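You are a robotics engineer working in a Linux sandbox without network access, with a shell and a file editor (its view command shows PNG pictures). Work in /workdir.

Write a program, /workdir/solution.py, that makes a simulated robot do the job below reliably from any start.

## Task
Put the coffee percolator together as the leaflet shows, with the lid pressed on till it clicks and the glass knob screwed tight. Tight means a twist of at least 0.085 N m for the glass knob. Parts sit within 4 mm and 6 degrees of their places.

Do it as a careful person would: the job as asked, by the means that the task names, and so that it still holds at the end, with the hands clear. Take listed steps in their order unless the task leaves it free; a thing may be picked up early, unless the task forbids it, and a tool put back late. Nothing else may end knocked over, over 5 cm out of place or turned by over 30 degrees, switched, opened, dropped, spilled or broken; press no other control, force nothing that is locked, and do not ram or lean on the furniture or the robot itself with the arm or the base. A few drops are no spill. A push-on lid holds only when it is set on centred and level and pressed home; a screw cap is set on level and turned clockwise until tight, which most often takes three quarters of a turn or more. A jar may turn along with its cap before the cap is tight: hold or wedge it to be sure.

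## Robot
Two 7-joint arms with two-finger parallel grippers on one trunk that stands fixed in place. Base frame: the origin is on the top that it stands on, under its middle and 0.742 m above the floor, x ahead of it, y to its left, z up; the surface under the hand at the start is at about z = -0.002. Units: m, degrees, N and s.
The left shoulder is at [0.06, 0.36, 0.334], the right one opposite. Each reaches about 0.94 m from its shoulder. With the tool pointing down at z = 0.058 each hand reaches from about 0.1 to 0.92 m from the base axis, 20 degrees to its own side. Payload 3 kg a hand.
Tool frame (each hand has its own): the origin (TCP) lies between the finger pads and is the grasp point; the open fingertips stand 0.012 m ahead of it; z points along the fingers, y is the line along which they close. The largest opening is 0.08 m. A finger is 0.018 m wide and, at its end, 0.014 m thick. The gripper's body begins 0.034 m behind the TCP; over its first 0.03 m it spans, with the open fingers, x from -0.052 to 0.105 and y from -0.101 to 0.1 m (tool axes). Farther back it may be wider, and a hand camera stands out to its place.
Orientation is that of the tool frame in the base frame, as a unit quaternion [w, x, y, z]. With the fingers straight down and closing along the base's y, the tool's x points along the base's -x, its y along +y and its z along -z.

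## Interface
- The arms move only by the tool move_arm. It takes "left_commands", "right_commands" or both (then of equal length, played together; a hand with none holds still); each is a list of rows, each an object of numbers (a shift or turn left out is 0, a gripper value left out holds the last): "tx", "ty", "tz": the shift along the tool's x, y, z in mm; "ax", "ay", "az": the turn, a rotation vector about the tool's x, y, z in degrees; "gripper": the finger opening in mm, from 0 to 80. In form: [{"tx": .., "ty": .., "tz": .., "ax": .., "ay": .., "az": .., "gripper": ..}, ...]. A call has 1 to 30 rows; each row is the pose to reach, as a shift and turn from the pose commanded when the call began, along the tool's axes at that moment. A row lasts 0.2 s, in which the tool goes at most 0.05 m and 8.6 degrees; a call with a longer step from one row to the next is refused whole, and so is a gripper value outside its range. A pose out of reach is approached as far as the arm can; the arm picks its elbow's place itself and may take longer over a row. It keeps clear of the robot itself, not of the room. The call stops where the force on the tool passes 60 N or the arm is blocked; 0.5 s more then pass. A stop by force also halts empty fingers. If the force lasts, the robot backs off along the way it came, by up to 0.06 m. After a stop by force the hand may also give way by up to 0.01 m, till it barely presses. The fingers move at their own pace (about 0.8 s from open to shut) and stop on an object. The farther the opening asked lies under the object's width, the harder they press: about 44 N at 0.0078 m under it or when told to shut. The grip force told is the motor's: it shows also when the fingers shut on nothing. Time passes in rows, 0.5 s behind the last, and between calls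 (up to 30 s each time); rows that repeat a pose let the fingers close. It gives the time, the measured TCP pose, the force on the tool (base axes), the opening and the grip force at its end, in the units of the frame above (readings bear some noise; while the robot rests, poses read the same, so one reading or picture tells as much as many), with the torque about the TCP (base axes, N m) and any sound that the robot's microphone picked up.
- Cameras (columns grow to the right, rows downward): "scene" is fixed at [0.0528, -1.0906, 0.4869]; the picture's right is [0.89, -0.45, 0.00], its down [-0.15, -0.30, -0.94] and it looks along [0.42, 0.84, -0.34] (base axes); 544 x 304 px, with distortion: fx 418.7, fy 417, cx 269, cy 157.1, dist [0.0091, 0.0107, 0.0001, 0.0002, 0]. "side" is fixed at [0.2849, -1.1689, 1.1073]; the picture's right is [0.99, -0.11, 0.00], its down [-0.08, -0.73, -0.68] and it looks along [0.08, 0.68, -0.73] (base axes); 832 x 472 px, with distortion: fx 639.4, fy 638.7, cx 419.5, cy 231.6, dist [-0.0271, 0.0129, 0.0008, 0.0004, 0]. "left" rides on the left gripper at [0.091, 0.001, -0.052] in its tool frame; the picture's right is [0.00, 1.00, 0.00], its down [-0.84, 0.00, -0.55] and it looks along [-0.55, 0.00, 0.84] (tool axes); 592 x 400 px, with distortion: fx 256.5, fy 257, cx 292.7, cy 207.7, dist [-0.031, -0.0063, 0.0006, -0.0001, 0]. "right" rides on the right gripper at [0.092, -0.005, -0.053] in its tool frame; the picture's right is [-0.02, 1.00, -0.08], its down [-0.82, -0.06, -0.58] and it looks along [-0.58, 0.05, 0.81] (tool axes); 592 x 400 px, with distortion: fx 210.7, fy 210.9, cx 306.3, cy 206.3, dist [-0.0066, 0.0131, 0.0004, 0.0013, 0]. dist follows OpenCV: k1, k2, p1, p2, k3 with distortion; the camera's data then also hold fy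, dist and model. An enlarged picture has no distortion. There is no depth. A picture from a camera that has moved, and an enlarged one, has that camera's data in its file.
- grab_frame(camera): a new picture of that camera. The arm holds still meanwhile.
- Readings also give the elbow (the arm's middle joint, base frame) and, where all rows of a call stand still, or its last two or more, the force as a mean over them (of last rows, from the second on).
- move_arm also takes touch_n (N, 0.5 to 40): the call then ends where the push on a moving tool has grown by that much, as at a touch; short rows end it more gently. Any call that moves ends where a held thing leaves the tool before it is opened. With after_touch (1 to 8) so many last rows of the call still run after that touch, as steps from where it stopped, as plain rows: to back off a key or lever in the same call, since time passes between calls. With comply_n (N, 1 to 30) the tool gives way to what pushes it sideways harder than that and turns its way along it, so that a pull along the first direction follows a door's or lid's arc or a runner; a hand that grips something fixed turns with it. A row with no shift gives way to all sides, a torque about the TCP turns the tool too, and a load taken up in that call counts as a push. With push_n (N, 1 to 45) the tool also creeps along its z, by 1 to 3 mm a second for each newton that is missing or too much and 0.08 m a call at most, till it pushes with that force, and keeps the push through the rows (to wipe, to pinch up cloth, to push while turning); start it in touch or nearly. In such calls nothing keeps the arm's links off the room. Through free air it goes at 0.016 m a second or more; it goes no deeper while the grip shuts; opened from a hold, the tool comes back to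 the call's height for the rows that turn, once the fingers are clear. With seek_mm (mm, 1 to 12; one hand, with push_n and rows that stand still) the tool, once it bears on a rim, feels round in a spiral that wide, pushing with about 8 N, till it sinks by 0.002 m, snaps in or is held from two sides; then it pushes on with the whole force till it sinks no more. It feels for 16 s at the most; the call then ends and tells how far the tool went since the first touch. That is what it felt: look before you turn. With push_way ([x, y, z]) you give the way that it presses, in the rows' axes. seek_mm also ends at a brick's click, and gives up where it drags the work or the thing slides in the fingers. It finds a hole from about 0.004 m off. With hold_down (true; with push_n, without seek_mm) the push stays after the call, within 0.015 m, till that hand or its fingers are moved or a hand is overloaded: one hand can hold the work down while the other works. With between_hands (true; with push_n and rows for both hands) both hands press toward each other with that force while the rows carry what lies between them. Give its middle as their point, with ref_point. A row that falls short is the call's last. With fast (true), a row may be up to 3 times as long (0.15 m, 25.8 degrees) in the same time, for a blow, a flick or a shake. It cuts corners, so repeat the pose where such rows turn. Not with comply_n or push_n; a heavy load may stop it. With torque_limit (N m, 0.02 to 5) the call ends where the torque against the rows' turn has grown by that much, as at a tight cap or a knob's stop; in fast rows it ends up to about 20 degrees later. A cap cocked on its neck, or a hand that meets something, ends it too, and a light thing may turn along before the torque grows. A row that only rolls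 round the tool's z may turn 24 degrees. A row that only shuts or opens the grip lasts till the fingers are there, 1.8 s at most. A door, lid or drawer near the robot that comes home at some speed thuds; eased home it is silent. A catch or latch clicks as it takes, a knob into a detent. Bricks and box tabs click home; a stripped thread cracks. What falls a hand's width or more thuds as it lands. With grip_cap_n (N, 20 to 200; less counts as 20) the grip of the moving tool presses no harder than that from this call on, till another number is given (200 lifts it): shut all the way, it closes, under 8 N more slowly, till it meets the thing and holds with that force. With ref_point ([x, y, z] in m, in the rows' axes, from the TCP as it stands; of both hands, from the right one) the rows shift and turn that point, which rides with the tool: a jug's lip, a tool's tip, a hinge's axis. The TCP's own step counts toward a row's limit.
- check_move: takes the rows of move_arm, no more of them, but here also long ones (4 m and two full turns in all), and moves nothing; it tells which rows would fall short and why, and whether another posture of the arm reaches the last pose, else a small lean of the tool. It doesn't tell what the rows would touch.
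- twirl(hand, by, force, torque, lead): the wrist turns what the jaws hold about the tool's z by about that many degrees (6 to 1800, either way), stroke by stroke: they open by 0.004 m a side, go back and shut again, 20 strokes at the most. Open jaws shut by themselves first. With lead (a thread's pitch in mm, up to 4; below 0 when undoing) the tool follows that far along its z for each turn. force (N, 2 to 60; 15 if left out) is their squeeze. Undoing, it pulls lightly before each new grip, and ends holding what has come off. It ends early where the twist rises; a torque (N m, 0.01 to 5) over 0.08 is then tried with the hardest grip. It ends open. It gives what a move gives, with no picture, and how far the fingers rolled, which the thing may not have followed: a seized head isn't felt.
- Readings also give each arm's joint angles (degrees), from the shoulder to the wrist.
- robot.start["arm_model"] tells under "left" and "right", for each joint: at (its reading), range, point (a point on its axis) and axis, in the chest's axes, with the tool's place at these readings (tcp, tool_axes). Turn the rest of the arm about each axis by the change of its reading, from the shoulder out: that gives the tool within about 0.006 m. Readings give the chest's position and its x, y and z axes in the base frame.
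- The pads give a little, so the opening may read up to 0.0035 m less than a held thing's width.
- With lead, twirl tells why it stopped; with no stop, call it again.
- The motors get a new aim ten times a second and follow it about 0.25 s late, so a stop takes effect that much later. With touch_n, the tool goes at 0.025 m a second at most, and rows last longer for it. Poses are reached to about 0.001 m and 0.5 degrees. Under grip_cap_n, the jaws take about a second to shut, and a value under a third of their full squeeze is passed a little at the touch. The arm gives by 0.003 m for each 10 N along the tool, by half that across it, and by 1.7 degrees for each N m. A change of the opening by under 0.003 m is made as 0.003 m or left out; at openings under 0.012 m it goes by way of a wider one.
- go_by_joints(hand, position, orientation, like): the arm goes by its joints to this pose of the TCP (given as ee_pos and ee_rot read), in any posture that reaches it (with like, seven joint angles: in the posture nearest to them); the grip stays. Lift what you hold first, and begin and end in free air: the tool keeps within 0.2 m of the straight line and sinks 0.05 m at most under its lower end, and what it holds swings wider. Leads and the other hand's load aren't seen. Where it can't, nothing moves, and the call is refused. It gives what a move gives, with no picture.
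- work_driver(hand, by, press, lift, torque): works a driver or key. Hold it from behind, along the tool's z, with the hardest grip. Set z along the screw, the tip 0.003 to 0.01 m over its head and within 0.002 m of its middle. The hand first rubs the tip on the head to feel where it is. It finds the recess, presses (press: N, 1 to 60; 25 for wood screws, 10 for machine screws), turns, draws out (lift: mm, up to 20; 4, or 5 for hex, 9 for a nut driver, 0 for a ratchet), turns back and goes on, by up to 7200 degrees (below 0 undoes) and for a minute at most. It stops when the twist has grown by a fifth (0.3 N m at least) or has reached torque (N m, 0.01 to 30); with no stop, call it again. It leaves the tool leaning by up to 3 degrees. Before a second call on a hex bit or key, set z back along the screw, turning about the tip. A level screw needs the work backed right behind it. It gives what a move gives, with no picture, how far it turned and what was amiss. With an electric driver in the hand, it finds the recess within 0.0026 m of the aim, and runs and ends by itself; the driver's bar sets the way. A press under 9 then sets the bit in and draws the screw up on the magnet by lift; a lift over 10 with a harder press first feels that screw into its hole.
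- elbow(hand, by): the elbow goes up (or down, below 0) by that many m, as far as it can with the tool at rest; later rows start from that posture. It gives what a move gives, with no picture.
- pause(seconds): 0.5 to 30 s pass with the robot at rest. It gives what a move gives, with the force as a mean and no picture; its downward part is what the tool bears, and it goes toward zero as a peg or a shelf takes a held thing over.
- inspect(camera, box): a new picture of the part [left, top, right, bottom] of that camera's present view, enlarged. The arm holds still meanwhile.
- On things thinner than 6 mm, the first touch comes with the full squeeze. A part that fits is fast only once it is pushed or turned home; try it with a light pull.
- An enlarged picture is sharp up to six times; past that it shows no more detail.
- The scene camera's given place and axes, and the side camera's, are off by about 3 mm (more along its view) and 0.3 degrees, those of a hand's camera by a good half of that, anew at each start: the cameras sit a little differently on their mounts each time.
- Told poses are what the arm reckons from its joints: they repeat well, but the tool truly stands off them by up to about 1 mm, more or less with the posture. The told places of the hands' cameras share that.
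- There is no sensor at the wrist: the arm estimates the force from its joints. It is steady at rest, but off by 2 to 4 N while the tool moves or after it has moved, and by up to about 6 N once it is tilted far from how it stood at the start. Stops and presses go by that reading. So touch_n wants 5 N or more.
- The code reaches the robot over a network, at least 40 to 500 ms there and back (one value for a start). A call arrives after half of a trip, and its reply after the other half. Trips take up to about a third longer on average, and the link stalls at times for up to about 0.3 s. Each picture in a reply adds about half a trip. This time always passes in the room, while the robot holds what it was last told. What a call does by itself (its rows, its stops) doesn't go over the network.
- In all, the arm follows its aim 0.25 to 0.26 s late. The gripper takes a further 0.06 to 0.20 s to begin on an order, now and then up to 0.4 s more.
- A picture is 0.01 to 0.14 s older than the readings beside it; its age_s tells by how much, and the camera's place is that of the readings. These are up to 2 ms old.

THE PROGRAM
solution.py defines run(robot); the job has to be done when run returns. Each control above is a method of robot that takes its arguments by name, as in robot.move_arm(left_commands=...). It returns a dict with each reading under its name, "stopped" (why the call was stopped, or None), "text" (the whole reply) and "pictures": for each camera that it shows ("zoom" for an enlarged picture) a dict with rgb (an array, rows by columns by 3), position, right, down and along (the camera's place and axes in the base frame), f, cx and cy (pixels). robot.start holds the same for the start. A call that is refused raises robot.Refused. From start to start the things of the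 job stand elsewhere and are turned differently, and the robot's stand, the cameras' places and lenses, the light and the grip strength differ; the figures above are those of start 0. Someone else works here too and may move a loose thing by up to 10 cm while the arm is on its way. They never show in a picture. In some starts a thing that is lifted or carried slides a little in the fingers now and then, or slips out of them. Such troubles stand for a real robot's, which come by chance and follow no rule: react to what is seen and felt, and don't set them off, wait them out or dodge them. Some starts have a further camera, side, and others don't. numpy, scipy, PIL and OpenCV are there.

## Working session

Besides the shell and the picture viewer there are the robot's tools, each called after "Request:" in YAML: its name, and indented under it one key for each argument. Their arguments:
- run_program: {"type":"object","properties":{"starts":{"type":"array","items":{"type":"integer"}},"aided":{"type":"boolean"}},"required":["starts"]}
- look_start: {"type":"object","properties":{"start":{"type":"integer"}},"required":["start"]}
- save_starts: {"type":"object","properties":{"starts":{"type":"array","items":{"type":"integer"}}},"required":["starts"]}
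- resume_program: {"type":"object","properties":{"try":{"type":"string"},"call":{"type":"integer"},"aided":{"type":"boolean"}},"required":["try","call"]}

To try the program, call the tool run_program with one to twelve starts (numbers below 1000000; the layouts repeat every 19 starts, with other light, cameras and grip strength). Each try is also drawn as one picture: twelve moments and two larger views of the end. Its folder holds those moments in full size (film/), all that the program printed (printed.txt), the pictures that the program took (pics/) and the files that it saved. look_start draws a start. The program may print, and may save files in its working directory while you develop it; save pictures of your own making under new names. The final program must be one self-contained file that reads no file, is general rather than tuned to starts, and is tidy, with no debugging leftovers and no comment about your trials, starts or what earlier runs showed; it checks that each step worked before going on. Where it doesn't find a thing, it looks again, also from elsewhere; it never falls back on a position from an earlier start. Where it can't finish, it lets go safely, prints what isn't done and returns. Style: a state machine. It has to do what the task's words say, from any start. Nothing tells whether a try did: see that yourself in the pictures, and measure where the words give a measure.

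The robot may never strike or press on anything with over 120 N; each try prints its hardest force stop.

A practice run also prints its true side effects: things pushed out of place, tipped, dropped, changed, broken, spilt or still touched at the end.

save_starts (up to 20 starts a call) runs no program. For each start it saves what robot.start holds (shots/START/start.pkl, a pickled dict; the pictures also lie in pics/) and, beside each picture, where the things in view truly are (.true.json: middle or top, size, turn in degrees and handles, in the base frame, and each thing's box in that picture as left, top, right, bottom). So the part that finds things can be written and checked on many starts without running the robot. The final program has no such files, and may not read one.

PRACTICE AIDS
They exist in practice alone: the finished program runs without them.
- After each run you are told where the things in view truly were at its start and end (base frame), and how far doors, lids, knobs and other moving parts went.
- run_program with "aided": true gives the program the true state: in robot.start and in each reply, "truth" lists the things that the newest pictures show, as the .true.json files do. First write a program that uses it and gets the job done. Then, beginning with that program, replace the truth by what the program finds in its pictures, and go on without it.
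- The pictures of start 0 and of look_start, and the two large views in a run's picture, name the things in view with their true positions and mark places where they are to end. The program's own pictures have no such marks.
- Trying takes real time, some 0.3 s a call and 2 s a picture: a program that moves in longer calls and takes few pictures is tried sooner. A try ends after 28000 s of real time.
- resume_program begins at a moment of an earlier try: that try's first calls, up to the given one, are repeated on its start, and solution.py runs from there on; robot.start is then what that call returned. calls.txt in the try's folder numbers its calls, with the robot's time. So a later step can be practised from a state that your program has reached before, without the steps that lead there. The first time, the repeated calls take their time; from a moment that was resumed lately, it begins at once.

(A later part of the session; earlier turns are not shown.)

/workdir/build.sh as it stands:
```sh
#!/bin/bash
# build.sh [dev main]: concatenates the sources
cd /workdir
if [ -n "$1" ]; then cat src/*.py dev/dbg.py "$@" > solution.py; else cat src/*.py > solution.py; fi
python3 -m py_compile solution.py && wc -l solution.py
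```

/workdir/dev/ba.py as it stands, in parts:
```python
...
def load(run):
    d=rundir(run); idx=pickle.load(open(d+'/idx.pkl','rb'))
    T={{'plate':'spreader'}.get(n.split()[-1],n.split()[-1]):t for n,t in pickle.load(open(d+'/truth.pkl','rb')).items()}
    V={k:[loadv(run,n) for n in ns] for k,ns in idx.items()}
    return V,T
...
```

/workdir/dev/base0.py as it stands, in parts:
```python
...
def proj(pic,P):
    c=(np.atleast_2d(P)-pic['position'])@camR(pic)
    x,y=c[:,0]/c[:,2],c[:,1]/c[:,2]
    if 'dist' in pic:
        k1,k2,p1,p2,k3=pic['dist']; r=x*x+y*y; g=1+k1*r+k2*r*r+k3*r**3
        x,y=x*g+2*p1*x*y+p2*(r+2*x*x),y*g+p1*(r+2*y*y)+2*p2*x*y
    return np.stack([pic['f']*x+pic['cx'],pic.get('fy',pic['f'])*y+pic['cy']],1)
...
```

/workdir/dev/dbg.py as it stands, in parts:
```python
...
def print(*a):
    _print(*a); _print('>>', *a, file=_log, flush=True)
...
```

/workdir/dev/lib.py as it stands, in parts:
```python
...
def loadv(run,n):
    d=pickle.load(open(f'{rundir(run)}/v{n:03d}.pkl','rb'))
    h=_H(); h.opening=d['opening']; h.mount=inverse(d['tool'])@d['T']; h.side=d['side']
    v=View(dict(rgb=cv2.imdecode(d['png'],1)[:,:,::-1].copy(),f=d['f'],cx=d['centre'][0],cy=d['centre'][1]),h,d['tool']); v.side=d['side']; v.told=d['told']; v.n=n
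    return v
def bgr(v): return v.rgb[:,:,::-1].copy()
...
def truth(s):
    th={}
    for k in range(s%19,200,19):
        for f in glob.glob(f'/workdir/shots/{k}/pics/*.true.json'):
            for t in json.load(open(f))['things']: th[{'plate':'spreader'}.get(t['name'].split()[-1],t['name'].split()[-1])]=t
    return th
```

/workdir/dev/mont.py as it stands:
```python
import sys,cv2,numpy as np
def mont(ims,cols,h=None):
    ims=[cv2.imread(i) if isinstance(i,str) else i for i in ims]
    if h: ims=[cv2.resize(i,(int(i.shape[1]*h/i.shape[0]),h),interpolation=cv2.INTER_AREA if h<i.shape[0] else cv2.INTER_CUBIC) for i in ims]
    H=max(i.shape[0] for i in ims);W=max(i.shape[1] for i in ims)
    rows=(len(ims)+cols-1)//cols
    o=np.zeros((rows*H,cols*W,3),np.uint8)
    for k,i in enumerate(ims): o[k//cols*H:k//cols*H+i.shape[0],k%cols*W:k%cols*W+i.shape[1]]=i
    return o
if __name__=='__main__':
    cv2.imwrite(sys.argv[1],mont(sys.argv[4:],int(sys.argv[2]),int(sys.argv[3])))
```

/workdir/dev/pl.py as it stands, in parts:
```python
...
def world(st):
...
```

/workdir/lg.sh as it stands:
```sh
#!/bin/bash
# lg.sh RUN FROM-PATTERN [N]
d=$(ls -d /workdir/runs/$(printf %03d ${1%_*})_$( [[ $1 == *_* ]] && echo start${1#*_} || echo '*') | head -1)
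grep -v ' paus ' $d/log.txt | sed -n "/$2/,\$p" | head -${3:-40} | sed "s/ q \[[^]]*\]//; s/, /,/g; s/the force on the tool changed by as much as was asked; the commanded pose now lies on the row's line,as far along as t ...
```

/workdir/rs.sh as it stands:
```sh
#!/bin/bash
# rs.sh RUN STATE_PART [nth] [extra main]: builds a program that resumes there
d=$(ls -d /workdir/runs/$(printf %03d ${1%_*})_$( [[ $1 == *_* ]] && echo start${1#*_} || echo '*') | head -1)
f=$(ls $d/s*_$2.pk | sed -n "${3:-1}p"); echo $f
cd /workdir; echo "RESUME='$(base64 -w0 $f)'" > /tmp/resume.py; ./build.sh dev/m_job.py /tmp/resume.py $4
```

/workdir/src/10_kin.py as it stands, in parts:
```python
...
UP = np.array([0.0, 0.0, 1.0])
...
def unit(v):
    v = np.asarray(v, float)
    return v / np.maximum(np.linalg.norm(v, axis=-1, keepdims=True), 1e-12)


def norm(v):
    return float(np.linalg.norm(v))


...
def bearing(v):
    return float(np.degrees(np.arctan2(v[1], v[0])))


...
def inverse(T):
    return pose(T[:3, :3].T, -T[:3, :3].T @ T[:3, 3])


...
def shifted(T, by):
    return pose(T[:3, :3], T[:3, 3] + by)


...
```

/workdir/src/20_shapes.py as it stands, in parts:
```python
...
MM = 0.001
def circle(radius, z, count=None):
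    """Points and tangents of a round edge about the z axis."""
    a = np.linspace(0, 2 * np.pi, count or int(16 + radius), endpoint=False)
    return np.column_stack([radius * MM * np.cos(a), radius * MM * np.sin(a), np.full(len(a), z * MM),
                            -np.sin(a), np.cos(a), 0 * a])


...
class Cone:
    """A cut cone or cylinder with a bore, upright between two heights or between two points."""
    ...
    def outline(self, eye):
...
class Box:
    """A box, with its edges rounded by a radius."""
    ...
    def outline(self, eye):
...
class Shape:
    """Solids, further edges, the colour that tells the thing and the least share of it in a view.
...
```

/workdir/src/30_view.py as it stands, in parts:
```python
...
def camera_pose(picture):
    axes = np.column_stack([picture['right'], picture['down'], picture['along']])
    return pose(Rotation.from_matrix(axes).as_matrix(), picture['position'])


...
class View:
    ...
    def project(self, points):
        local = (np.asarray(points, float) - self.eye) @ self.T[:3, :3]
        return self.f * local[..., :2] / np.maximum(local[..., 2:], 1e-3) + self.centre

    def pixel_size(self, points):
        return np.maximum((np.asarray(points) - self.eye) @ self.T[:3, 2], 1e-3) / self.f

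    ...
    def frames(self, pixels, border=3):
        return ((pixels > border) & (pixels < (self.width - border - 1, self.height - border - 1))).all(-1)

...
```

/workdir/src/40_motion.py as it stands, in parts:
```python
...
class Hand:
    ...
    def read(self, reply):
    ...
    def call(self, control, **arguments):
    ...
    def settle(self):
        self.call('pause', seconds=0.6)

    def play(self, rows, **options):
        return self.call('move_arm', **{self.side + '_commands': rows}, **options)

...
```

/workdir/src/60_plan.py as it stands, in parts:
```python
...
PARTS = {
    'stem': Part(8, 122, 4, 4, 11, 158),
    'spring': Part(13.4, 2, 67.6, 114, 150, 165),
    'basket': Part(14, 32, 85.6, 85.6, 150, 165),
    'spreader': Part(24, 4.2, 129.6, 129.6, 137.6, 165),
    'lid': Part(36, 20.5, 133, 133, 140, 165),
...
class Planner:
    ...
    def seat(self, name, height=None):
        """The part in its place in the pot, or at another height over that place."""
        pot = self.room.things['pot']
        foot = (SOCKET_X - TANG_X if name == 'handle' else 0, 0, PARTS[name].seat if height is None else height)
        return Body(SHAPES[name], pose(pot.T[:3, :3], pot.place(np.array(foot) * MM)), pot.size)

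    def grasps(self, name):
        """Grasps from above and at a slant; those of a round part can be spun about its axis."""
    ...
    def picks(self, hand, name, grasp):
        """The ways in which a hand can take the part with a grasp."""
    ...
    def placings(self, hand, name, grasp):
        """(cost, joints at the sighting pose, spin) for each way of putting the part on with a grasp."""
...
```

```bash
cd /workdir/dev && cat > t1.py <<'E'
from lib import *
ims=[]
for r in ('14_3','15_5','12_5'):
    for n in (26,27):
        v=loadv(r,n); im=bgr(v); h,w=im.shape[:2]; ims.append(im[:, w//2-h//2-20:w//2+h//2+20])
cv2.imwrite('/workdir/pics/a.png',mont(ims,3,380))
E
python3 t1.py
```

```text
(no output)
```

View /workdir/pics/a.png

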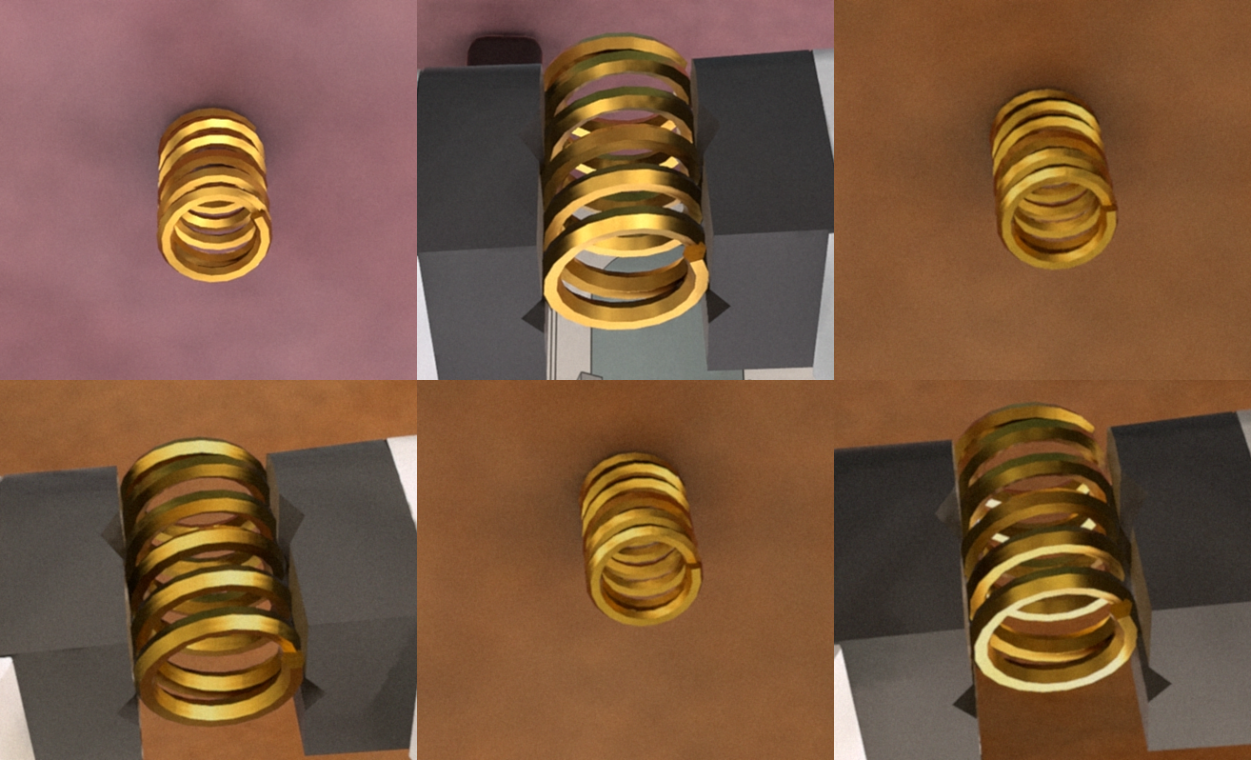

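```bash
cd /workdir && cat > dev/x_q.py <<'E'
def experiment(job, robot):
    hand = job.hand
    hand.settle()
    hand.play([{'tz': -30}]); hand.settle()
    out = []
    for rows, o in [([{'tx': .3}], {})] * 3 + [([{'tx': .7}], {})] * 3 + [([{'tx': .3, 'tz': 5}], {}), ([{'tx': .3, 'tz': -5}], {})] * 2 + [([{'ty': 3.4}], {})] * 3 + [([{'ty': -3.6}], {})] * 3 + [([{'ax': .3}], {})] * 3 + [([{'ax': -1.4}], {})] * 2 + [([{'tx': .3, 'tz': 2}], dict(ref_point=[0, 0, 0.01]))] * 3 + [([{'tx': .3, 'tz': 2}], dict(touch_n=10))] * 3:
        T = hand.T
        hand.play(rows, **o); hand.settle()
        d = inverse(T) @ hand.T
        print(rows, list(o), (d[:3, 3] * 1000).round(1), Rotation.from_matrix(d[:3, :3]).as_rotvec(degrees=True).round(1))
    T0 = hand.T
    for dx in (0.3, 0.6, 0.9, 1.2, 1.5):
        T = shifted(T0, (dx * MM, 0, 0))
        x, y, z, w = Rotation.from_matrix(T[:3, :3]).as_quat()
        r = hand.call('go_by_joints', hand=hand.side, position=T[:3, 3].tolist(), orientation=[float(v) for v in (w, x, y, z)], like=hand.joints.tolist()); hand.settle()
        print(dx, ((hand.T - T0)[:3, 3] * 1000).round(1))
E
./rs.sh 15_3 sight_knob 1 dev/x_q.py
```

```text
/workdir/runs/015_start3/s190_sight_knob.pk
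1558 solution.py
```

Request:
resume_program:
  try: "015_start3"
  call: 190
  aided: true

```text
start 3: the program ran to its end; ended at 321 s after 67 calls; force stops 0; side effects: perc knob is still touched; picture: runs/022_start3/film.png
truly, at the start (base frame, m): percolator pot middle [0.279, -0.068, 0.067], turned -102.0 degrees; pump stem middle [0.35, 0.415, 0.07], turned 77.0 degrees; brass spring middle [0.474, 0.103, 0.007], turned 152.0 degrees; coffee basket middle [0.201, 0.26, 0.024], turned 87.0 degrees; spreader plate middle [0.346, 0.118, 0.005], turned 64.0 degrees; pot handle middle [0.503, -0.096, 0.048], turned -2.0 degrees; pot lid middle [0.433, -0.263, 0.014], turned -116.0 degrees; glass knob middle [0.303, -0.207, 0.015], turned 77.0 degrees; leaflet middle [0.667, -0.196, 0.121], turned -91.0 degrees; handle block middle [0.325, -0.331, 0.015], turned -132.0 degrees
truly, at the end (base frame, m): percolator pot middle [0.281, -0.071, 0.067], turned -101.0 degrees; pump stem middle [0.279, -0.088, 0.074], turned -38.0 degrees; spreader plate middle [0.277, -0.088, 0.115], turned 37.0 degrees; pot handle middle [0.503, -0.096, 0.048], turned -2.0 degrees; pot lid middle [0.278, -0.087, 0.147], turned -111.0 degrees; glass knob middle [0.241, -0.079, 0.214], turned 108.0 degrees; handle block middle [0.325, -0.331, 0.015], turned -132.0 degrees
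[{'tx': 0.3}] [] [0. 0. 0.] [0. 0. 0.]
[{'tx': 0.3}] [] [0. 0. 0.] [0. 0. 0.]
[{'tx': 0.3}] [] [ 1.1 -0.   0.1] [0. 0. 0.]
[{'tx': 0.7}] [] [0. 0. 0.] [0. 0. 0.]
[{'tx': 0.7}] [] [0.9 0.  0.1] [0. 0. 0.]
[{'tx': 0.7}] [] [ 0.9  0.1 -0.7] [ 0.  -0.   0.1]
[{'tx': 0.3, 'tz': 5}] [] [ 0.1 -0.   5.2] [0. 0. 0.]
[{'tx': 0.3, 'tz': -5}] [] [-0.2 -0.2 -4.5] [0. 0. 0.]
[{'tx': 0.3, 'tz': 5}] [] [0.9 0.  4.6] [-0.   0.  -0.1]
[{'tx': 0.3, 'tz': -5}] [] [ 0.   0.2 -4.6] [0. 0. 0.]
[{'ty': 3.4}] [] [0.2 3.4 0.2] [0. 0. 0.]
[{'ty': 3.4}] [] [ 0.3  3.5 -0.5] [0. 0. 0.]
[{'ty': 3.4}] [] [-0.1  3.   0.2] [-0.   0.  -0.1]
[{'ty': -3.6}] [] [ 0.  -3.   0.3] [0. 0. 0.]
[{'ty': -3.6}] [] [-0.3 -3.5 -0.3] [ 0.  -0.   0.1]
[{'ty': -3.6}] [] [ 0.  -3.6 -0.4] [0. 0. 0.]
[{'ax': 0.3}] [] [0.  0.1 0.1] [0.6 0.1 0.1]
[{'ax': 0.3}] [] [0.  0.  0.1] [0. 0. 0.]
[{'ax': 0.3}] [] [0.  0.1 0.1] [ 0.5 -0.  -0.1]
[{'ax': -1.4}] [] [-0.3 -0.3  0.3] [-1.3  0.   0. ]
[{'ax': -1.4}] [] [-0.1 -0.2 -0.3] [-1.4  0.5  0. ]
[{'tx': 0.3, 'tz': 2}] ['ref_point'] [ 0.4 -0.1  1.7] [0. 0. 0.]
[{'tx': 0.3, 'tz': 2}] ['ref_point'] [0.7 0.1 2.2] [0. 0. 0.]
[{'tx': 0.3, 'tz': 2}] ['ref_point'] [0.1 0.  2.2] [0. 0. 0.]
[{'tx': 0.3, 'tz': 2}] ['touch_n'] [-0.2  0.2  1.6] [-0.  -0.   0.1]
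[{'tx': 0.3, 'tz': 2}] ['touch_n'] [ 1.2 -0.1  2.2] [ 0.   0.  -0.1]
[{'tx': 0.3, 'tz': 2}] ['touch_n'] [ 0.1 -0.1  1.9] [-0.  -0.   0.1]
0.3 [0.  0.1 0. ]
0.6 [ 0.9  0.  -0.4]
0.9 [ 0.9  0.  -0.4]
1.2 [ 0.9  0.  -0.4]
1.5 [ 0.9  0.  -0.4]
```

```bash
cd /workdir/dev && cat pl.py det.py; cat > pl2.py <<'E'
exec(open('pl.py').read().split('for s in')[0])
E
python3 - <<'E'
from lib import *
for s in range(19):
    t=truth(s); p=t['pot']; 
    print(s,'pot',p['centre'][:2],p['yaw'],'handle',t['handle']['centre'][:2],t['handle']['yaw'],'leaf',t['leaflet']['centre'][:2],t['leaflet']['yaw'],t['leaflet']['size'], 'spring',t['spring']['centre'][:2])
E
```

```text
from lib import *
class Rob:
    Refused=Exception
    def __init__(s,n): s.start=pickle.load(open(f'/workdir/shots/{n}/start.pkl','rb'))
def world(st):
    T=truth(st); room=Room(); room.unseen_height=0
    p=T['pot']; room.size=s=p['size'][2]/0.14; room.table=p['centre'][2]-p['size'][2]/2
    for n,t in T.items():
        R=turn('z',t['yaw']); c=np.array(t['centre'])
        if n=='leaflet':
            room.things[n]=Body(SHAPES[n],pose(turn('ZY',(t['yaw']+90,29)),(*(c-0.096*R[:,1])[:2],room.table)))
        elif n in SHAPES: room.things[n]=room.resting(n,0,t['yaw'],c+R[:,0]*{'pot':0.0155,'handle':0.0157}.get(n,0)*s)
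    r=Rob(st); L,R=Hand(r,'left',room),Hand(r,'right',room); L.other=R; R.other=L
    return room,Planner(room,[L,R])
if __name__=='__main__':
  for st in map(int,sys.argv[1:]):
    room,P=world(st); out=[]; t0=time.process_time()
    for n in PARTS:
        if n in room.things:
            k=P.direct(n)
            out.append('%s %s'%(n[:4],'%s%.1f p%.0f'%(k.hand.side[0],k.cost,np.degrees(np.arcsin(-k.grasp.T[2,0])))+(' x%.0f cam%+.0f'%(k.grasp.T[0,3]*1000,np.sign(k.grasp.T[0,0])) if n=='handle' else '') if k else 'NONE'))
        room.things[n]=P.seat(n)
    print(st,' | '.join(out),'t%.0f'%(time.process_time()-t0))
from lib import *
def survey_views(run):
    d=rundir(run)
    if run.startswith('6_'): return [loadv(run,n) for n in range(1,21) if n%5!=1]
    try: ns=pickle.load(open(d+'/idx.pkl','rb'))['survey']
    except FileNotFoundError: ns=[int(x) for x in re.search(r'survey views \[(.*)\]',open(d+'/log.txt').read()).group(1).split(',')]
    return [loadv(run,n) for n in ns]
if __name__=='__main__':
  for run in sys.argv[1:]:
    vs=survey_views(run); st=int(rundir(run).split('start')[1]); T=truth(st); t0=time.process_time()
    room=Room(); room.map_table(vs); out=[]
    L=room.things.get('leaflet'); l=T['leaflet']
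    out.append('leaf %s %.0f'%(((np.array(l['centre'])-L.T[:3,3])@turn('z',l['yaw']+90)*1000)[:2].round(),wrap(bearing(L.T[:3,0])-l['yaw']-90)) if L else 'NO LEAFLET')
    for n in ('pot','lid','basket','spreader','stem','knob','block','handle','spring'):
        sc,b=room.search(n,vs,room.stances(n))
        if b is None: out.append(n+' NONE'); continue
        if n=='pot':
            _,b=fit(vs,b,(5,5,5,0,0,5,4),reaches=(3,2,1.5,1,1)); room.size=b.size; room.table=b.T[2,3]; out.append('s %.3f z %.4f'%(b.size,room.table))
        room.things[n]=b
        c=b.place((b.shape.corners.min(0)+b.shape.corners.max(0))/2)
        e=norm(c[:2]-T[n]['centre'][:2])*1000 if n in T else -1
        out.append('%s %.2f %.0f'%(n[:4],sc,e)+('/%.0f'%wrap(bearing(b.T[:3,0])-T[n]['yaw']) if n in('pot','handle') and n in T else ''))
    print(run,'|'.join(out),'t %.0f'%(time.process_time()-t0))
0 pot [0.261, -0.094] -31.0 handle [0.498, -0.338] -63.0 leaf [0.662, -0.454] -87.0 [0.413, 0.189, 0.261] spring [0.483, 0.142]
1 pot [0.304, 0.217] -178.0 handle [0.351, 0.093] -43.0 leaf [0.636, 0.018] -89.0 [0.428, 0.196, 0.27] spring [0.369, 0.628]
2 pot [0.314, -0.036] -152.0 handle [0.39, -0.257] -4.0 leaf [0.55, -0.283] -95.0 [0.419, 0.192, 0.265] spring [0.369, 0.077]
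3 pot [0.279, -0.068] -102.0 handle [0.503, -0.096] -2.0 leaf [0.667, -0.196] -91.0 [0.392, 0.18, 0.248] spring [0.474, 0.103]
4 pot [0.271, 0.024] 16.0 handle [0.379, -0.092] -37.0 leaf [0.535, -0.27] -92.0 [0.393, 0.18, 0.248] spring [0.168, -0.148]
5 pot [0.361, -0.023] -75.0 handle [0.221, -0.204] 71.0 leaf [0.696, -0.31] -85.0 [0.399, 0.183, 0.252] spring [0.22, -0.096]
6 pot [0.325, -0.142] -158.0 handle [0.132, -0.449] 79.0 leaf [0.597, -0.33] -91.0 [0.446, 0.205, 0.282] spring [0.119, -0.196]
7 pot [0.289, -0.149] 124.0 handle [0.485, -0.33] -134.0 leaf [0.714, -0.39] -90.0 [0.434, 0.199, 0.274] spring [0.193, 0.25]
8 pot [0.245, -0.109] -87.0 handle [0.355, -0.226] 81.0 leaf [0.577, -0.497] -100.0 [0.434, 0.199, 0.274] spring [0.219, -0.283]
9 pot [0.373, -0.079] 111.0 handle [0.231, -0.079] -163.0 leaf [0.608, -0.322] -99.0 [0.417, 0.191, 0.263] spring [0.239, 0.122]
10 pot [0.288, -0.098] 71.0 handle [0.281, -0.217] 6.0 leaf [0.574, -0.389] -77.0 [0.41, 0.188, 0.259] spring [0.259, 0.149]
11 pot [0.268, -0.226] -69.0 handle [0.363, -0.209] 73.0 leaf [0.489, -0.52] -96.0 [0.422, 0.194, 0.267] spring [0.171, -0.109]
12 pot [0.272, 0.099] -165.0 handle [0.101, -0.03] -71.0 leaf [0.655, -0.174] -87.0 [0.397, 0.182, 0.251] spring [0.447, -0.006]
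13 pot [0.335, 0.034] -98.0 handle [0.168, -0.283] 140.0 leaf [0.609, -0.25] -95.0 [0.421, 0.193, 0.266] spring [0.213, -0.116]
14 pot [0.548, -0.08] 69.0 handle [0.218, -0.448] -15.0 leaf [0.69, -0.423] -94.0 [0.442, 0.203, 0.279] spring [0.29, 0.004]
15 pot [0.223, -0.031] -119.0 handle [0.342, -0.25] 154.0 leaf [0.68, -0.259] -75.0 [0.407, 0.187, 0.257] spring [0.473, 0.269]
16 pot [0.44, -0.087] 96.0 handle [0.323, -0.16] 49.0 leaf [0.631, -0.274] -91.0 [0.417, 0.191, 0.264] spring [0.419, 0.019]
17 pot [0.435, 0.047] -98.0 handle [0.225, 0.0] 121.0 leaf [0.717, -0.187] -85.0 [0.409, 0.188, 0.258] spring [0.246, -0.219]
18 pot [0.381, -0.081] 84.0 handle [0.22, -0.125] 60.0 leaf [0.624, -0.518] -89.0 [0.451, 0.207, 0.285] spring [0.462, 0.044]
```

```bash
cd /workdir/dev && cat > pl2.py <<'E'
from pl import *
for st,name in ((6,'handle'),(10,'handle'),(12,'handle'),(13,'handle'),(16,'spring')):
    room,P=world(st)
    for n in PARTS:
        if n==name: break
        room.things[n]=P.seat(n)
    print(st,name,room.things[name].T[:3,3],room.things['pot'].T[:3,3],room.size)
    for h in P.hands:
        pk=[];pc=[]
        for g in P.grasps(name):
            tag='%d/%d/%d'%(g.T[0,3]*1000,round(bearing(g.T[:3,1])-90),round(np.degrees(np.arcsin(-g.T[2,0]))))
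            if list(P.picks(h,name,g)): pk.append(tag)
            if list(P.placings(h,name,g)): pc.append(tag)
        print('  ',h.side,'picks',pk,'placings',len(pc), [t for t in pk if t in pc])
E
python3 pl2.py
```

```text
6 handle [ 0.1349 -0.4341 -0.0055] [ 0.3111 -0.1476 -0.0055] 0.9642857142857143
   left picks [] placings 3 []
   right picks ['-21/-180/-60', '-21/0/60', '-15/-90/-60'] placings 2 []
10 handle [ 0.2965 -0.2154 -0.0015] [ 0.293  -0.0834 -0.0015] 0.9928571428571429
   left picks ['-15/-90/-15', '-15/90/15', '-15/-90/-30', '-15/90/30'] placings 15 []
   right picks ['-15/-90/-15', '-15/90/15', '-15/-90/-30', '-15/90/30', '-15/-90/-45', '-15/90/45'] placings 15 []
12 handle [ 0.1058 -0.044  -0.003 ] [ 0.2579  0.0952 -0.003 ] 0.9428571428571428
   left picks [] placings 2 []
   right picks [] placings 4 []
13 handle [ 0.1563 -0.2732 -0.002 ] [ 0.3329  0.0191 -0.002 ] 0.9714285714285714
   left picks ['-15/90/30', '-15/90/45', '-15/-90/-60', '-15/90/60'] placings 15 []
   right picks ['-21/-180/-60', '-21/0/60', '-15/-90/-45', '-15/90/45', '-15/-90/-60', '-15/90/60'] placings 15 []
16 spring [ 0.419   0.019  -0.0045] [ 0.4384 -0.0721 -0.0045] 0.9642857142857143
   left picks [] placings 5 []
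   right picks [] placings 5 []
```

```bash
cd /workdir/dev && cat > t1.py <<'E'
from lib import *
ims=[]
for n in range(1,20):
    try: v=loadv('11_12',n)
    except Exception: break
    p=v.project([0.09,-0.03,0.06])
    if v.frames(p,60) and v.pixel_size(np.array([0.09,-0.03,0.06]))<0.002: ims.append(bgr(v)); print(n,v.eye)
for s in (12,16):
    for f in sorted(glob.glob(f'/workdir/shots/{s}/pics/*.png')):
        if ('side' in f or 'scene' in f) : ims.append(cv2.imread(f)); print(f)
cv2.imwrite('/workdir/pics/a.png',mont(ims[:8],2,400))
print({k:(t['centre'][:2]) for k,t in truth(12).items()}); print({k:(t['centre'][:2]) for k,t in truth(16).items()})
E
python3 t1.py
```

```text
5 [0.43   0.119  0.5997]
/workdir/shots/12/pics/000_scene.png
/workdir/shots/12/pics/000_side.png
/workdir/shots/16/pics/000_scene.png
/workdir/shots/16/pics/000_side.png
{'pot': [0.272, 0.099], 'stem': [0.351, 0.252], 'spring': [0.447, -0.006], 'basket': [0.472, 0.099], 'spreader': [0.297, 0.419], 'handle': [0.101, -0.03], 'lid': [0.465, -0.076], 'knob': [0.197, -0.073], 'leaflet': [0.655, -0.174]}
{'pot': [0.44, -0.087], 'stem': [0.343, 0.284], 'spring': [0.419, 0.019], 'basket': [0.239, 0.24], 'spreader': [0.572, 0.24], 'handle': [0.323, -0.16], 'lid': [0.416, -0.289], 'knob': [0.377, 0.069], 'leaflet': [0.631, -0.274], 'block': [0.4, -0.469]}
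```

View /workdir/pics/a.png

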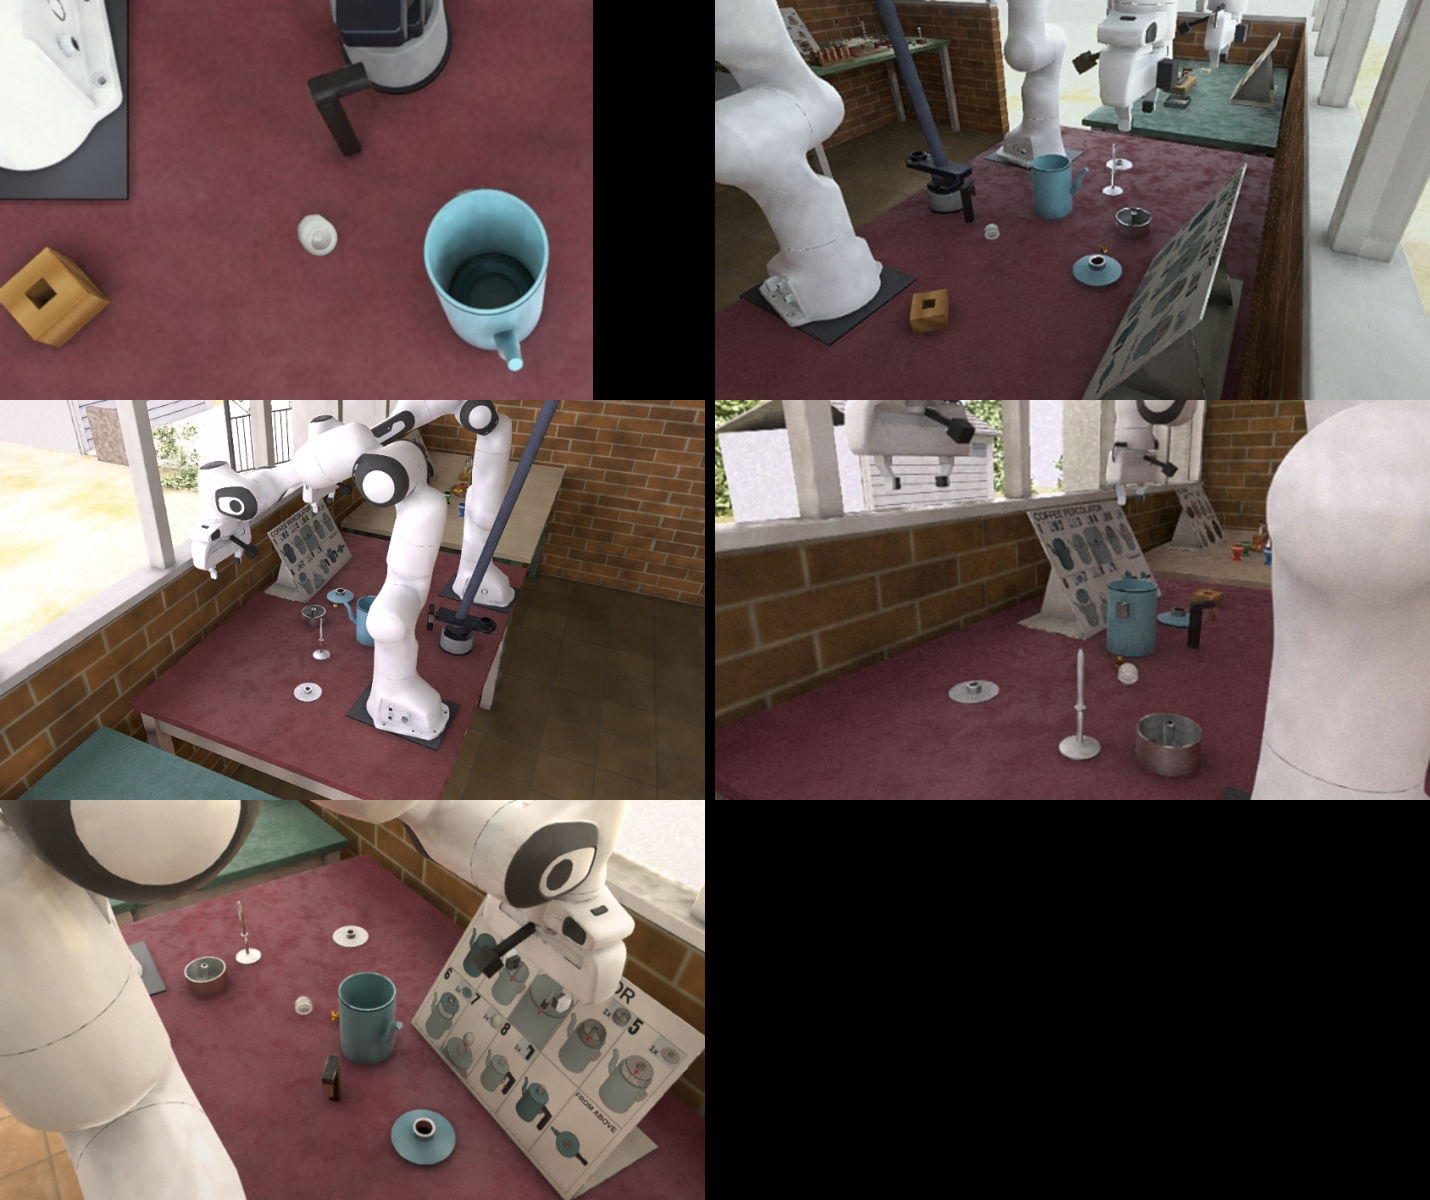

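```bash
cd /workdir/dev && cat > t1.py <<'E'
from lib import *
TR=Shape([Cone(0,52,60),Cone(52,88,48),Box((-108,-32,88),(88,32,116)),Cone((-8,0,110),(-160,0,830),19)])
def edges(eye):
    return np.vstack([e for s in TR.solids for e in s.outline(eye)]+[circle(60,0),circle(60,52),circle(48,88)])[:,:3]
ims=[]
def add(im,proj,eye):
    c=proj(np.array([[0,0,0.08]]))[0]; r=norm(proj(np.array([[0,0,0.08]])+0.15*unit(np.cross(eye,UP)))[0]-c)
    k=220/r; M=np.array([[k,0,220-k*c[0]],[0,k,180-k*c[1]]]); o=cv2.warpAffine(im,M,(440,360),flags=cv2.INTER_CUBIC)
    o=(255*(o/255.)**0.55).astype(np.uint8)
    for p in proj(edges(eye)): cv2.circle(o,tuple((k*(p-c)+(220,180)).round().astype(int)),1,(0,255,0),-1)
    ims.append(o)
for run in ('11_12','15_3'):
  for n in range(1,18):
    v=loadv(run,n); p=v.project([0.02,0,0.1])
    if v.frames(p,-10) and v.pixel_size(np.array([0.09,-0.03,0.06]))<0.002 and len(ims)<3: add(bgr(v),v.project,v.eye)
for s in (12,0,3,5,7):
    st=pickle.load(open(f'/workdir/shots/{s}/start.pkl','rb'))
    for nm,p in st['pictures'].items():
        if nm in('scene','side'):
            T=camera_pose(p); pr=lambda P:(lambda L:p['f']*L[:,:2]/L[:,2:]+(p['cx'],p['cy']))((P-T[:3,3])@T[:3,:3])
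            c=pr(np.array([[0,0,.08]]))[0]
            if 0<c[0]<p['rgb'].shape[1] and 0<c[1]<p['rgb'].shape[0]: add(p['rgb'][:,:,::-1].copy(),pr,T[:3,3])
cv2.imwrite('/workdir/pics/a.png',mont(ims[:9],3,360))
E
python3 t1.py
```

```text
(no output)
```

View /workdir/pics/a.png

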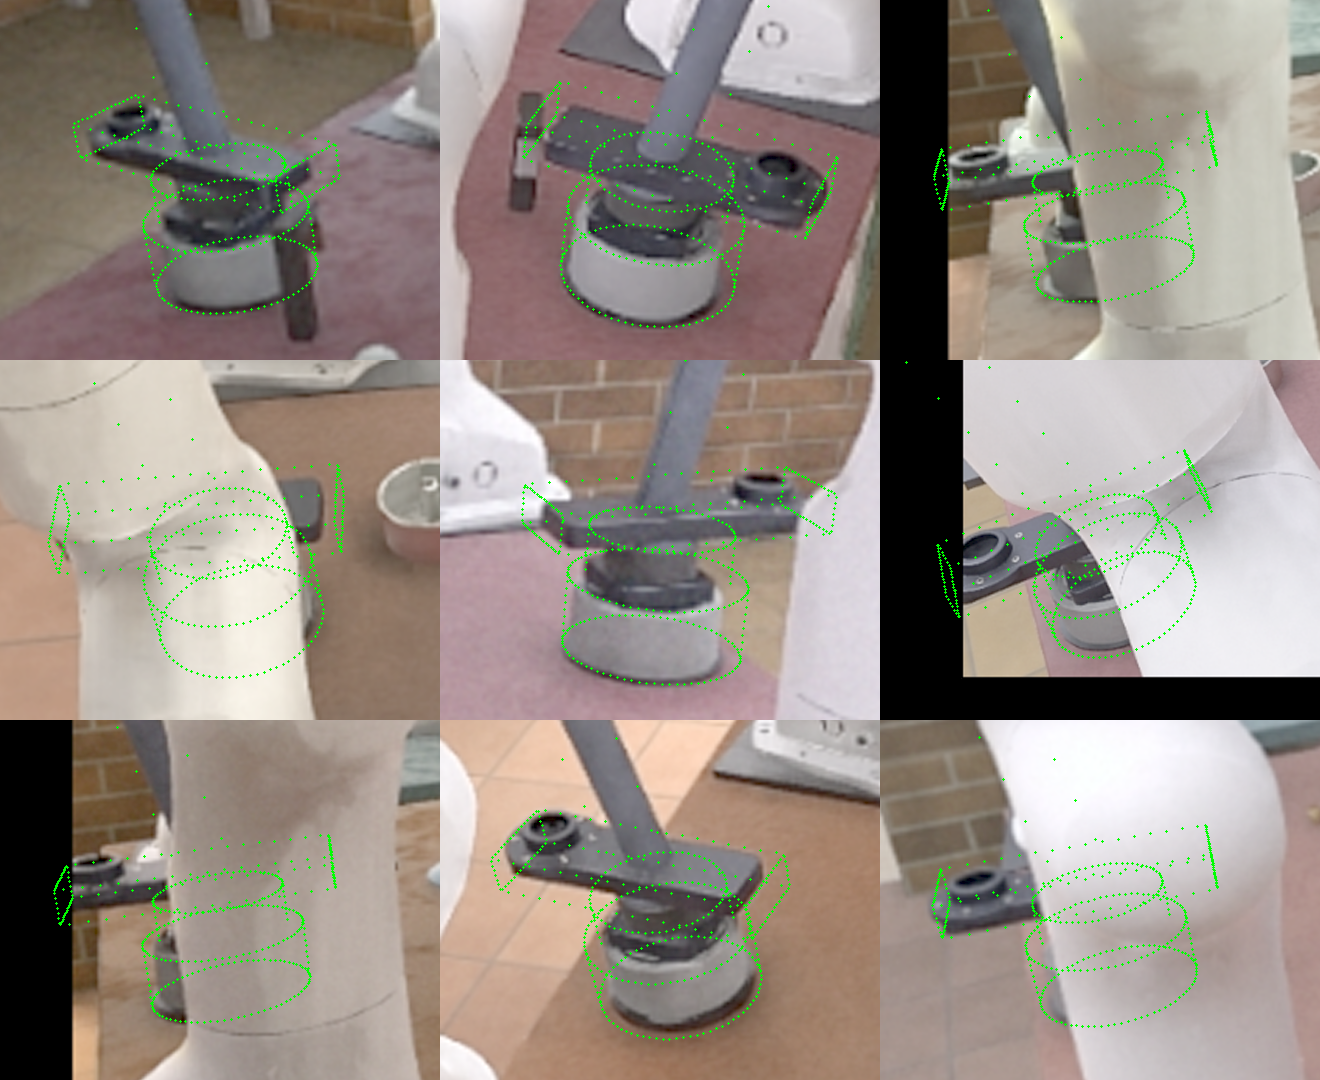

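```bash
cd /workdir && W=170 ./lg.sh 19_3 "move" 24 | grep -v '>>'; W=330 ./lg.sh 15_3 "== insert lid" 14; grep -h "stopped" runs/01[6-9]*/log.txt | sed 's/.*stopped in row [0-9]*//' | sort | uniq -c | cut -c1-250; python3 -c "
import pickle; s=pickle.load(open('shots/0/start.pkl','rb')); print(s['arm_model']['right']['range'], s['arm_model']['right']['axis'][6], s['arm_model']['left']['axis'][6])"
```

```text
192 move l t 352.0 [0.2787,-0.0864,0.1796] F [-0.6,-1.3,1.0] Mz -0.14 op 0.0534 0.1 
193 move l t 353.2 [0.2789,-0.0865,0.1797] F [0.0,-1.5,0.6] Mz -0.14 op 0.0335 48.7 {'grip_cap_n': 200} 
194 move l t 354.8 [0.2793,-0.0873,0.1796] F [-2.6,3.0,14.1] Mz -0.16 op 0.0335 48.9 {'push_n': 15} 
196 move l t 356.4 [0.2797,-0.0872,0.1795] F [-0.1,-0.2,2.3] Mz -0.07 op 0.0335 49.2 {'push_n': 15,'torque_limit': 0.15} ['stopped in row 4 (left hand): the torque grew b
198 move l t 357.7 [0.2804,-0.0889,0.1792] F [-1.5,0.8,13.8] Mz 0.02 op 0.0335 49.3 {'push_n': 15} 
200 move l t 359.9 [0.2804,-0.0889,0.1792] F [-0.9,0.3,2.4] Mz -0.07 op 0.0415 0.1 
202 move l t 360.9 [0.2798,-0.0877,0.1745] F [-1.7,-0.6,2.6] Mz -0.11 op 0.0415 0.1 
203 move l t 361.7 [0.2801,-0.088,0.1795] F [-2.6,-1.0,1.2] Mz -0.12 op 0.0415 0.1 
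204 move l t 363.4 [0.2801,-0.0881,0.1794] F [-2.8,-1.5,1.3] Mz -0.12 op 0.0335 48.2 {'grip_cap_n': 200} 
205 move l t 365.0 [0.2803,-0.089,0.1794] F [-3.6,0.0,13.3] Mz -0.14 op 0.0335 49.2 {'push_n': 15} 
207 move l t 366.6 [0.2804,-0.0902,0.1792] F [-1.4,1.1,2.5] Mz -0.18 op 0.0335 48.6 {'push_n': 15,'torque_limit': 0.15} ['stopped in row 3 (left hand): the torque grew by
209 move l t 368.0 [0.2821,-0.0917,0.1792] F [-1.8,2.2,14.6] Mz 0.01 op 0.0335 48.5 {'push_n': 15} 
211 move l t 369.6 [0.282,-0.0917,0.1792] F [-1.2,1.3,1.3] Mz -0.16 op 0.0425 0.1 
213 move l t 370.6 [0.2809,-0.0905,0.174] F [0.8,-0.6,2.2] Mz -0.14 op 0.0425 0.2 
214 move l t 371.4 [0.2811,-0.0906,0.1792] F [0.4,-0.9,-0.3] Mz -0.21 op 0.0425 0.1 
215 move l t 372.9 [0.2809,-0.0909,0.1793] F [0.0,-0.9,-0.4] Mz -0.22 op 0.0335 49.5 {'grip_cap_n': 200} 
== insert lid call 167
168 move l t 221.0 [0.2769,-0.0838,0.1882] F [-1.4,-0.3,1.6] Mz -0.03 op 0.0355 28.1 
169 move l t 222.4 [0.2767,-0.0841,0.1736] F [0.1,0.4,2.5] Mz -0.03 op 0.0355 28.6 {'touch_n': 6} 
170 move l t 224.2 [0.2764,-0.0844,0.1666] F [-1.6,0.9,3.7] Mz -0.09 op 0.0355 28.5 {'touch_n': 6} 
171 move l t 225.6 [0.2769,-0.0843,0.1637] F [-0.2,-0.8,3.1] Mz -0.13 op 0.0355 29.0 {'touch_n': 6} ["stopped in row 4 (left hand): TOUCH"]
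>> lid height 134.40056035955305 release 133
172 move l t 229.2 [0.2782,-0.0873,0.1614] F [-5.9,5.2,43.1] Mz -0.14 op 0.0355 27.9 {'push_n': 45} ['heard: snap']
>> lid height 132.10569312066173 release 133
== let_go lid call 172
173 move l t 231.6 [0.2781,-0.0871,0.1614] F [-0.7,-0.2,1.7] Mz -0.14 op 0.0485 0.1 
174 move l t 233.2 [0.2768,-0.0836,0.2118] F [-1.4,0.3,1.5] Mz -0.09 op 0.0485 0.0 
175 move l t 234.2 [0.2764,-0.0865,0.2314] F [-1.5,-1.2,-0.9] Mz -0.16 op 0.0485 0.0 
== verify lid call 175
176 go_b l t 235.5 [0.2472,-0.0781,0.2896] F [-2.0,0.5,0.4] Mz -0.16 op 0.0485 0.0 dq1.2 
      1  (left hand): the force on the tool changed by as much as was asked; the commanded pose now lies on the row's line, as far along as the tool got [ 0.1 -0.2  2.2] [ 0.1  -0.01 -0.1 ] [  50.3    4.5   13.9  138.2   -3.7   36.3 -124.3]
      2  (left hand): the force on the tool changed by as much as was asked; the commanded pose now lies on the row's line, as far along as the tool got"]
      1  (left hand): the torque grew by the amount asked; the commanded pose is now the measured one [-1.7 -2.1  2.2] [ 0.16 -0.31 -0.16] -205.4 [ 0.2781 -0.0872  0.1813]
      5  (left hand): the torque grew by the amount asked; the commanded pose is now the measured one']
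      1  z 178.1 2.3 -0.17 43.0 [-167.0, -117.0, -128.0]
      1  z 179.2 1.3 -0.29 47.3 [-165.0, -117.0, -127.0]
      1  z 179.2 2.5 -0.18 53.1 [-159.0, -109.0, -120.0]
      1  z 179.5 2.3 -0.07 64.9 [-147.0, -100.0, -110.0]
      1 >> height 162.7 277.3 None [-0.4 -1.3  0.3] [ 0.21 -0.12 -0.14] -123.4 [ 0.2775 -0.0868  0.1813] ['fingers rolled: 120.0', 'strokes: 2'] ['stopped', 'text', 't', 'chest position', 'chest axes', 'fingers rolled', 'strokes', 'truth', 'pictures'
[[-164.0, 164.0], [-99.0, 99.0], [-164.0, 164.0], [6.0, 174.0], [-164.0, 164.0], [-33.0, 179.0], [-209.0, 119.0]] [0.0001, -0.0002, -1.0] [-0.0012, 0.0002, 1.0]
```

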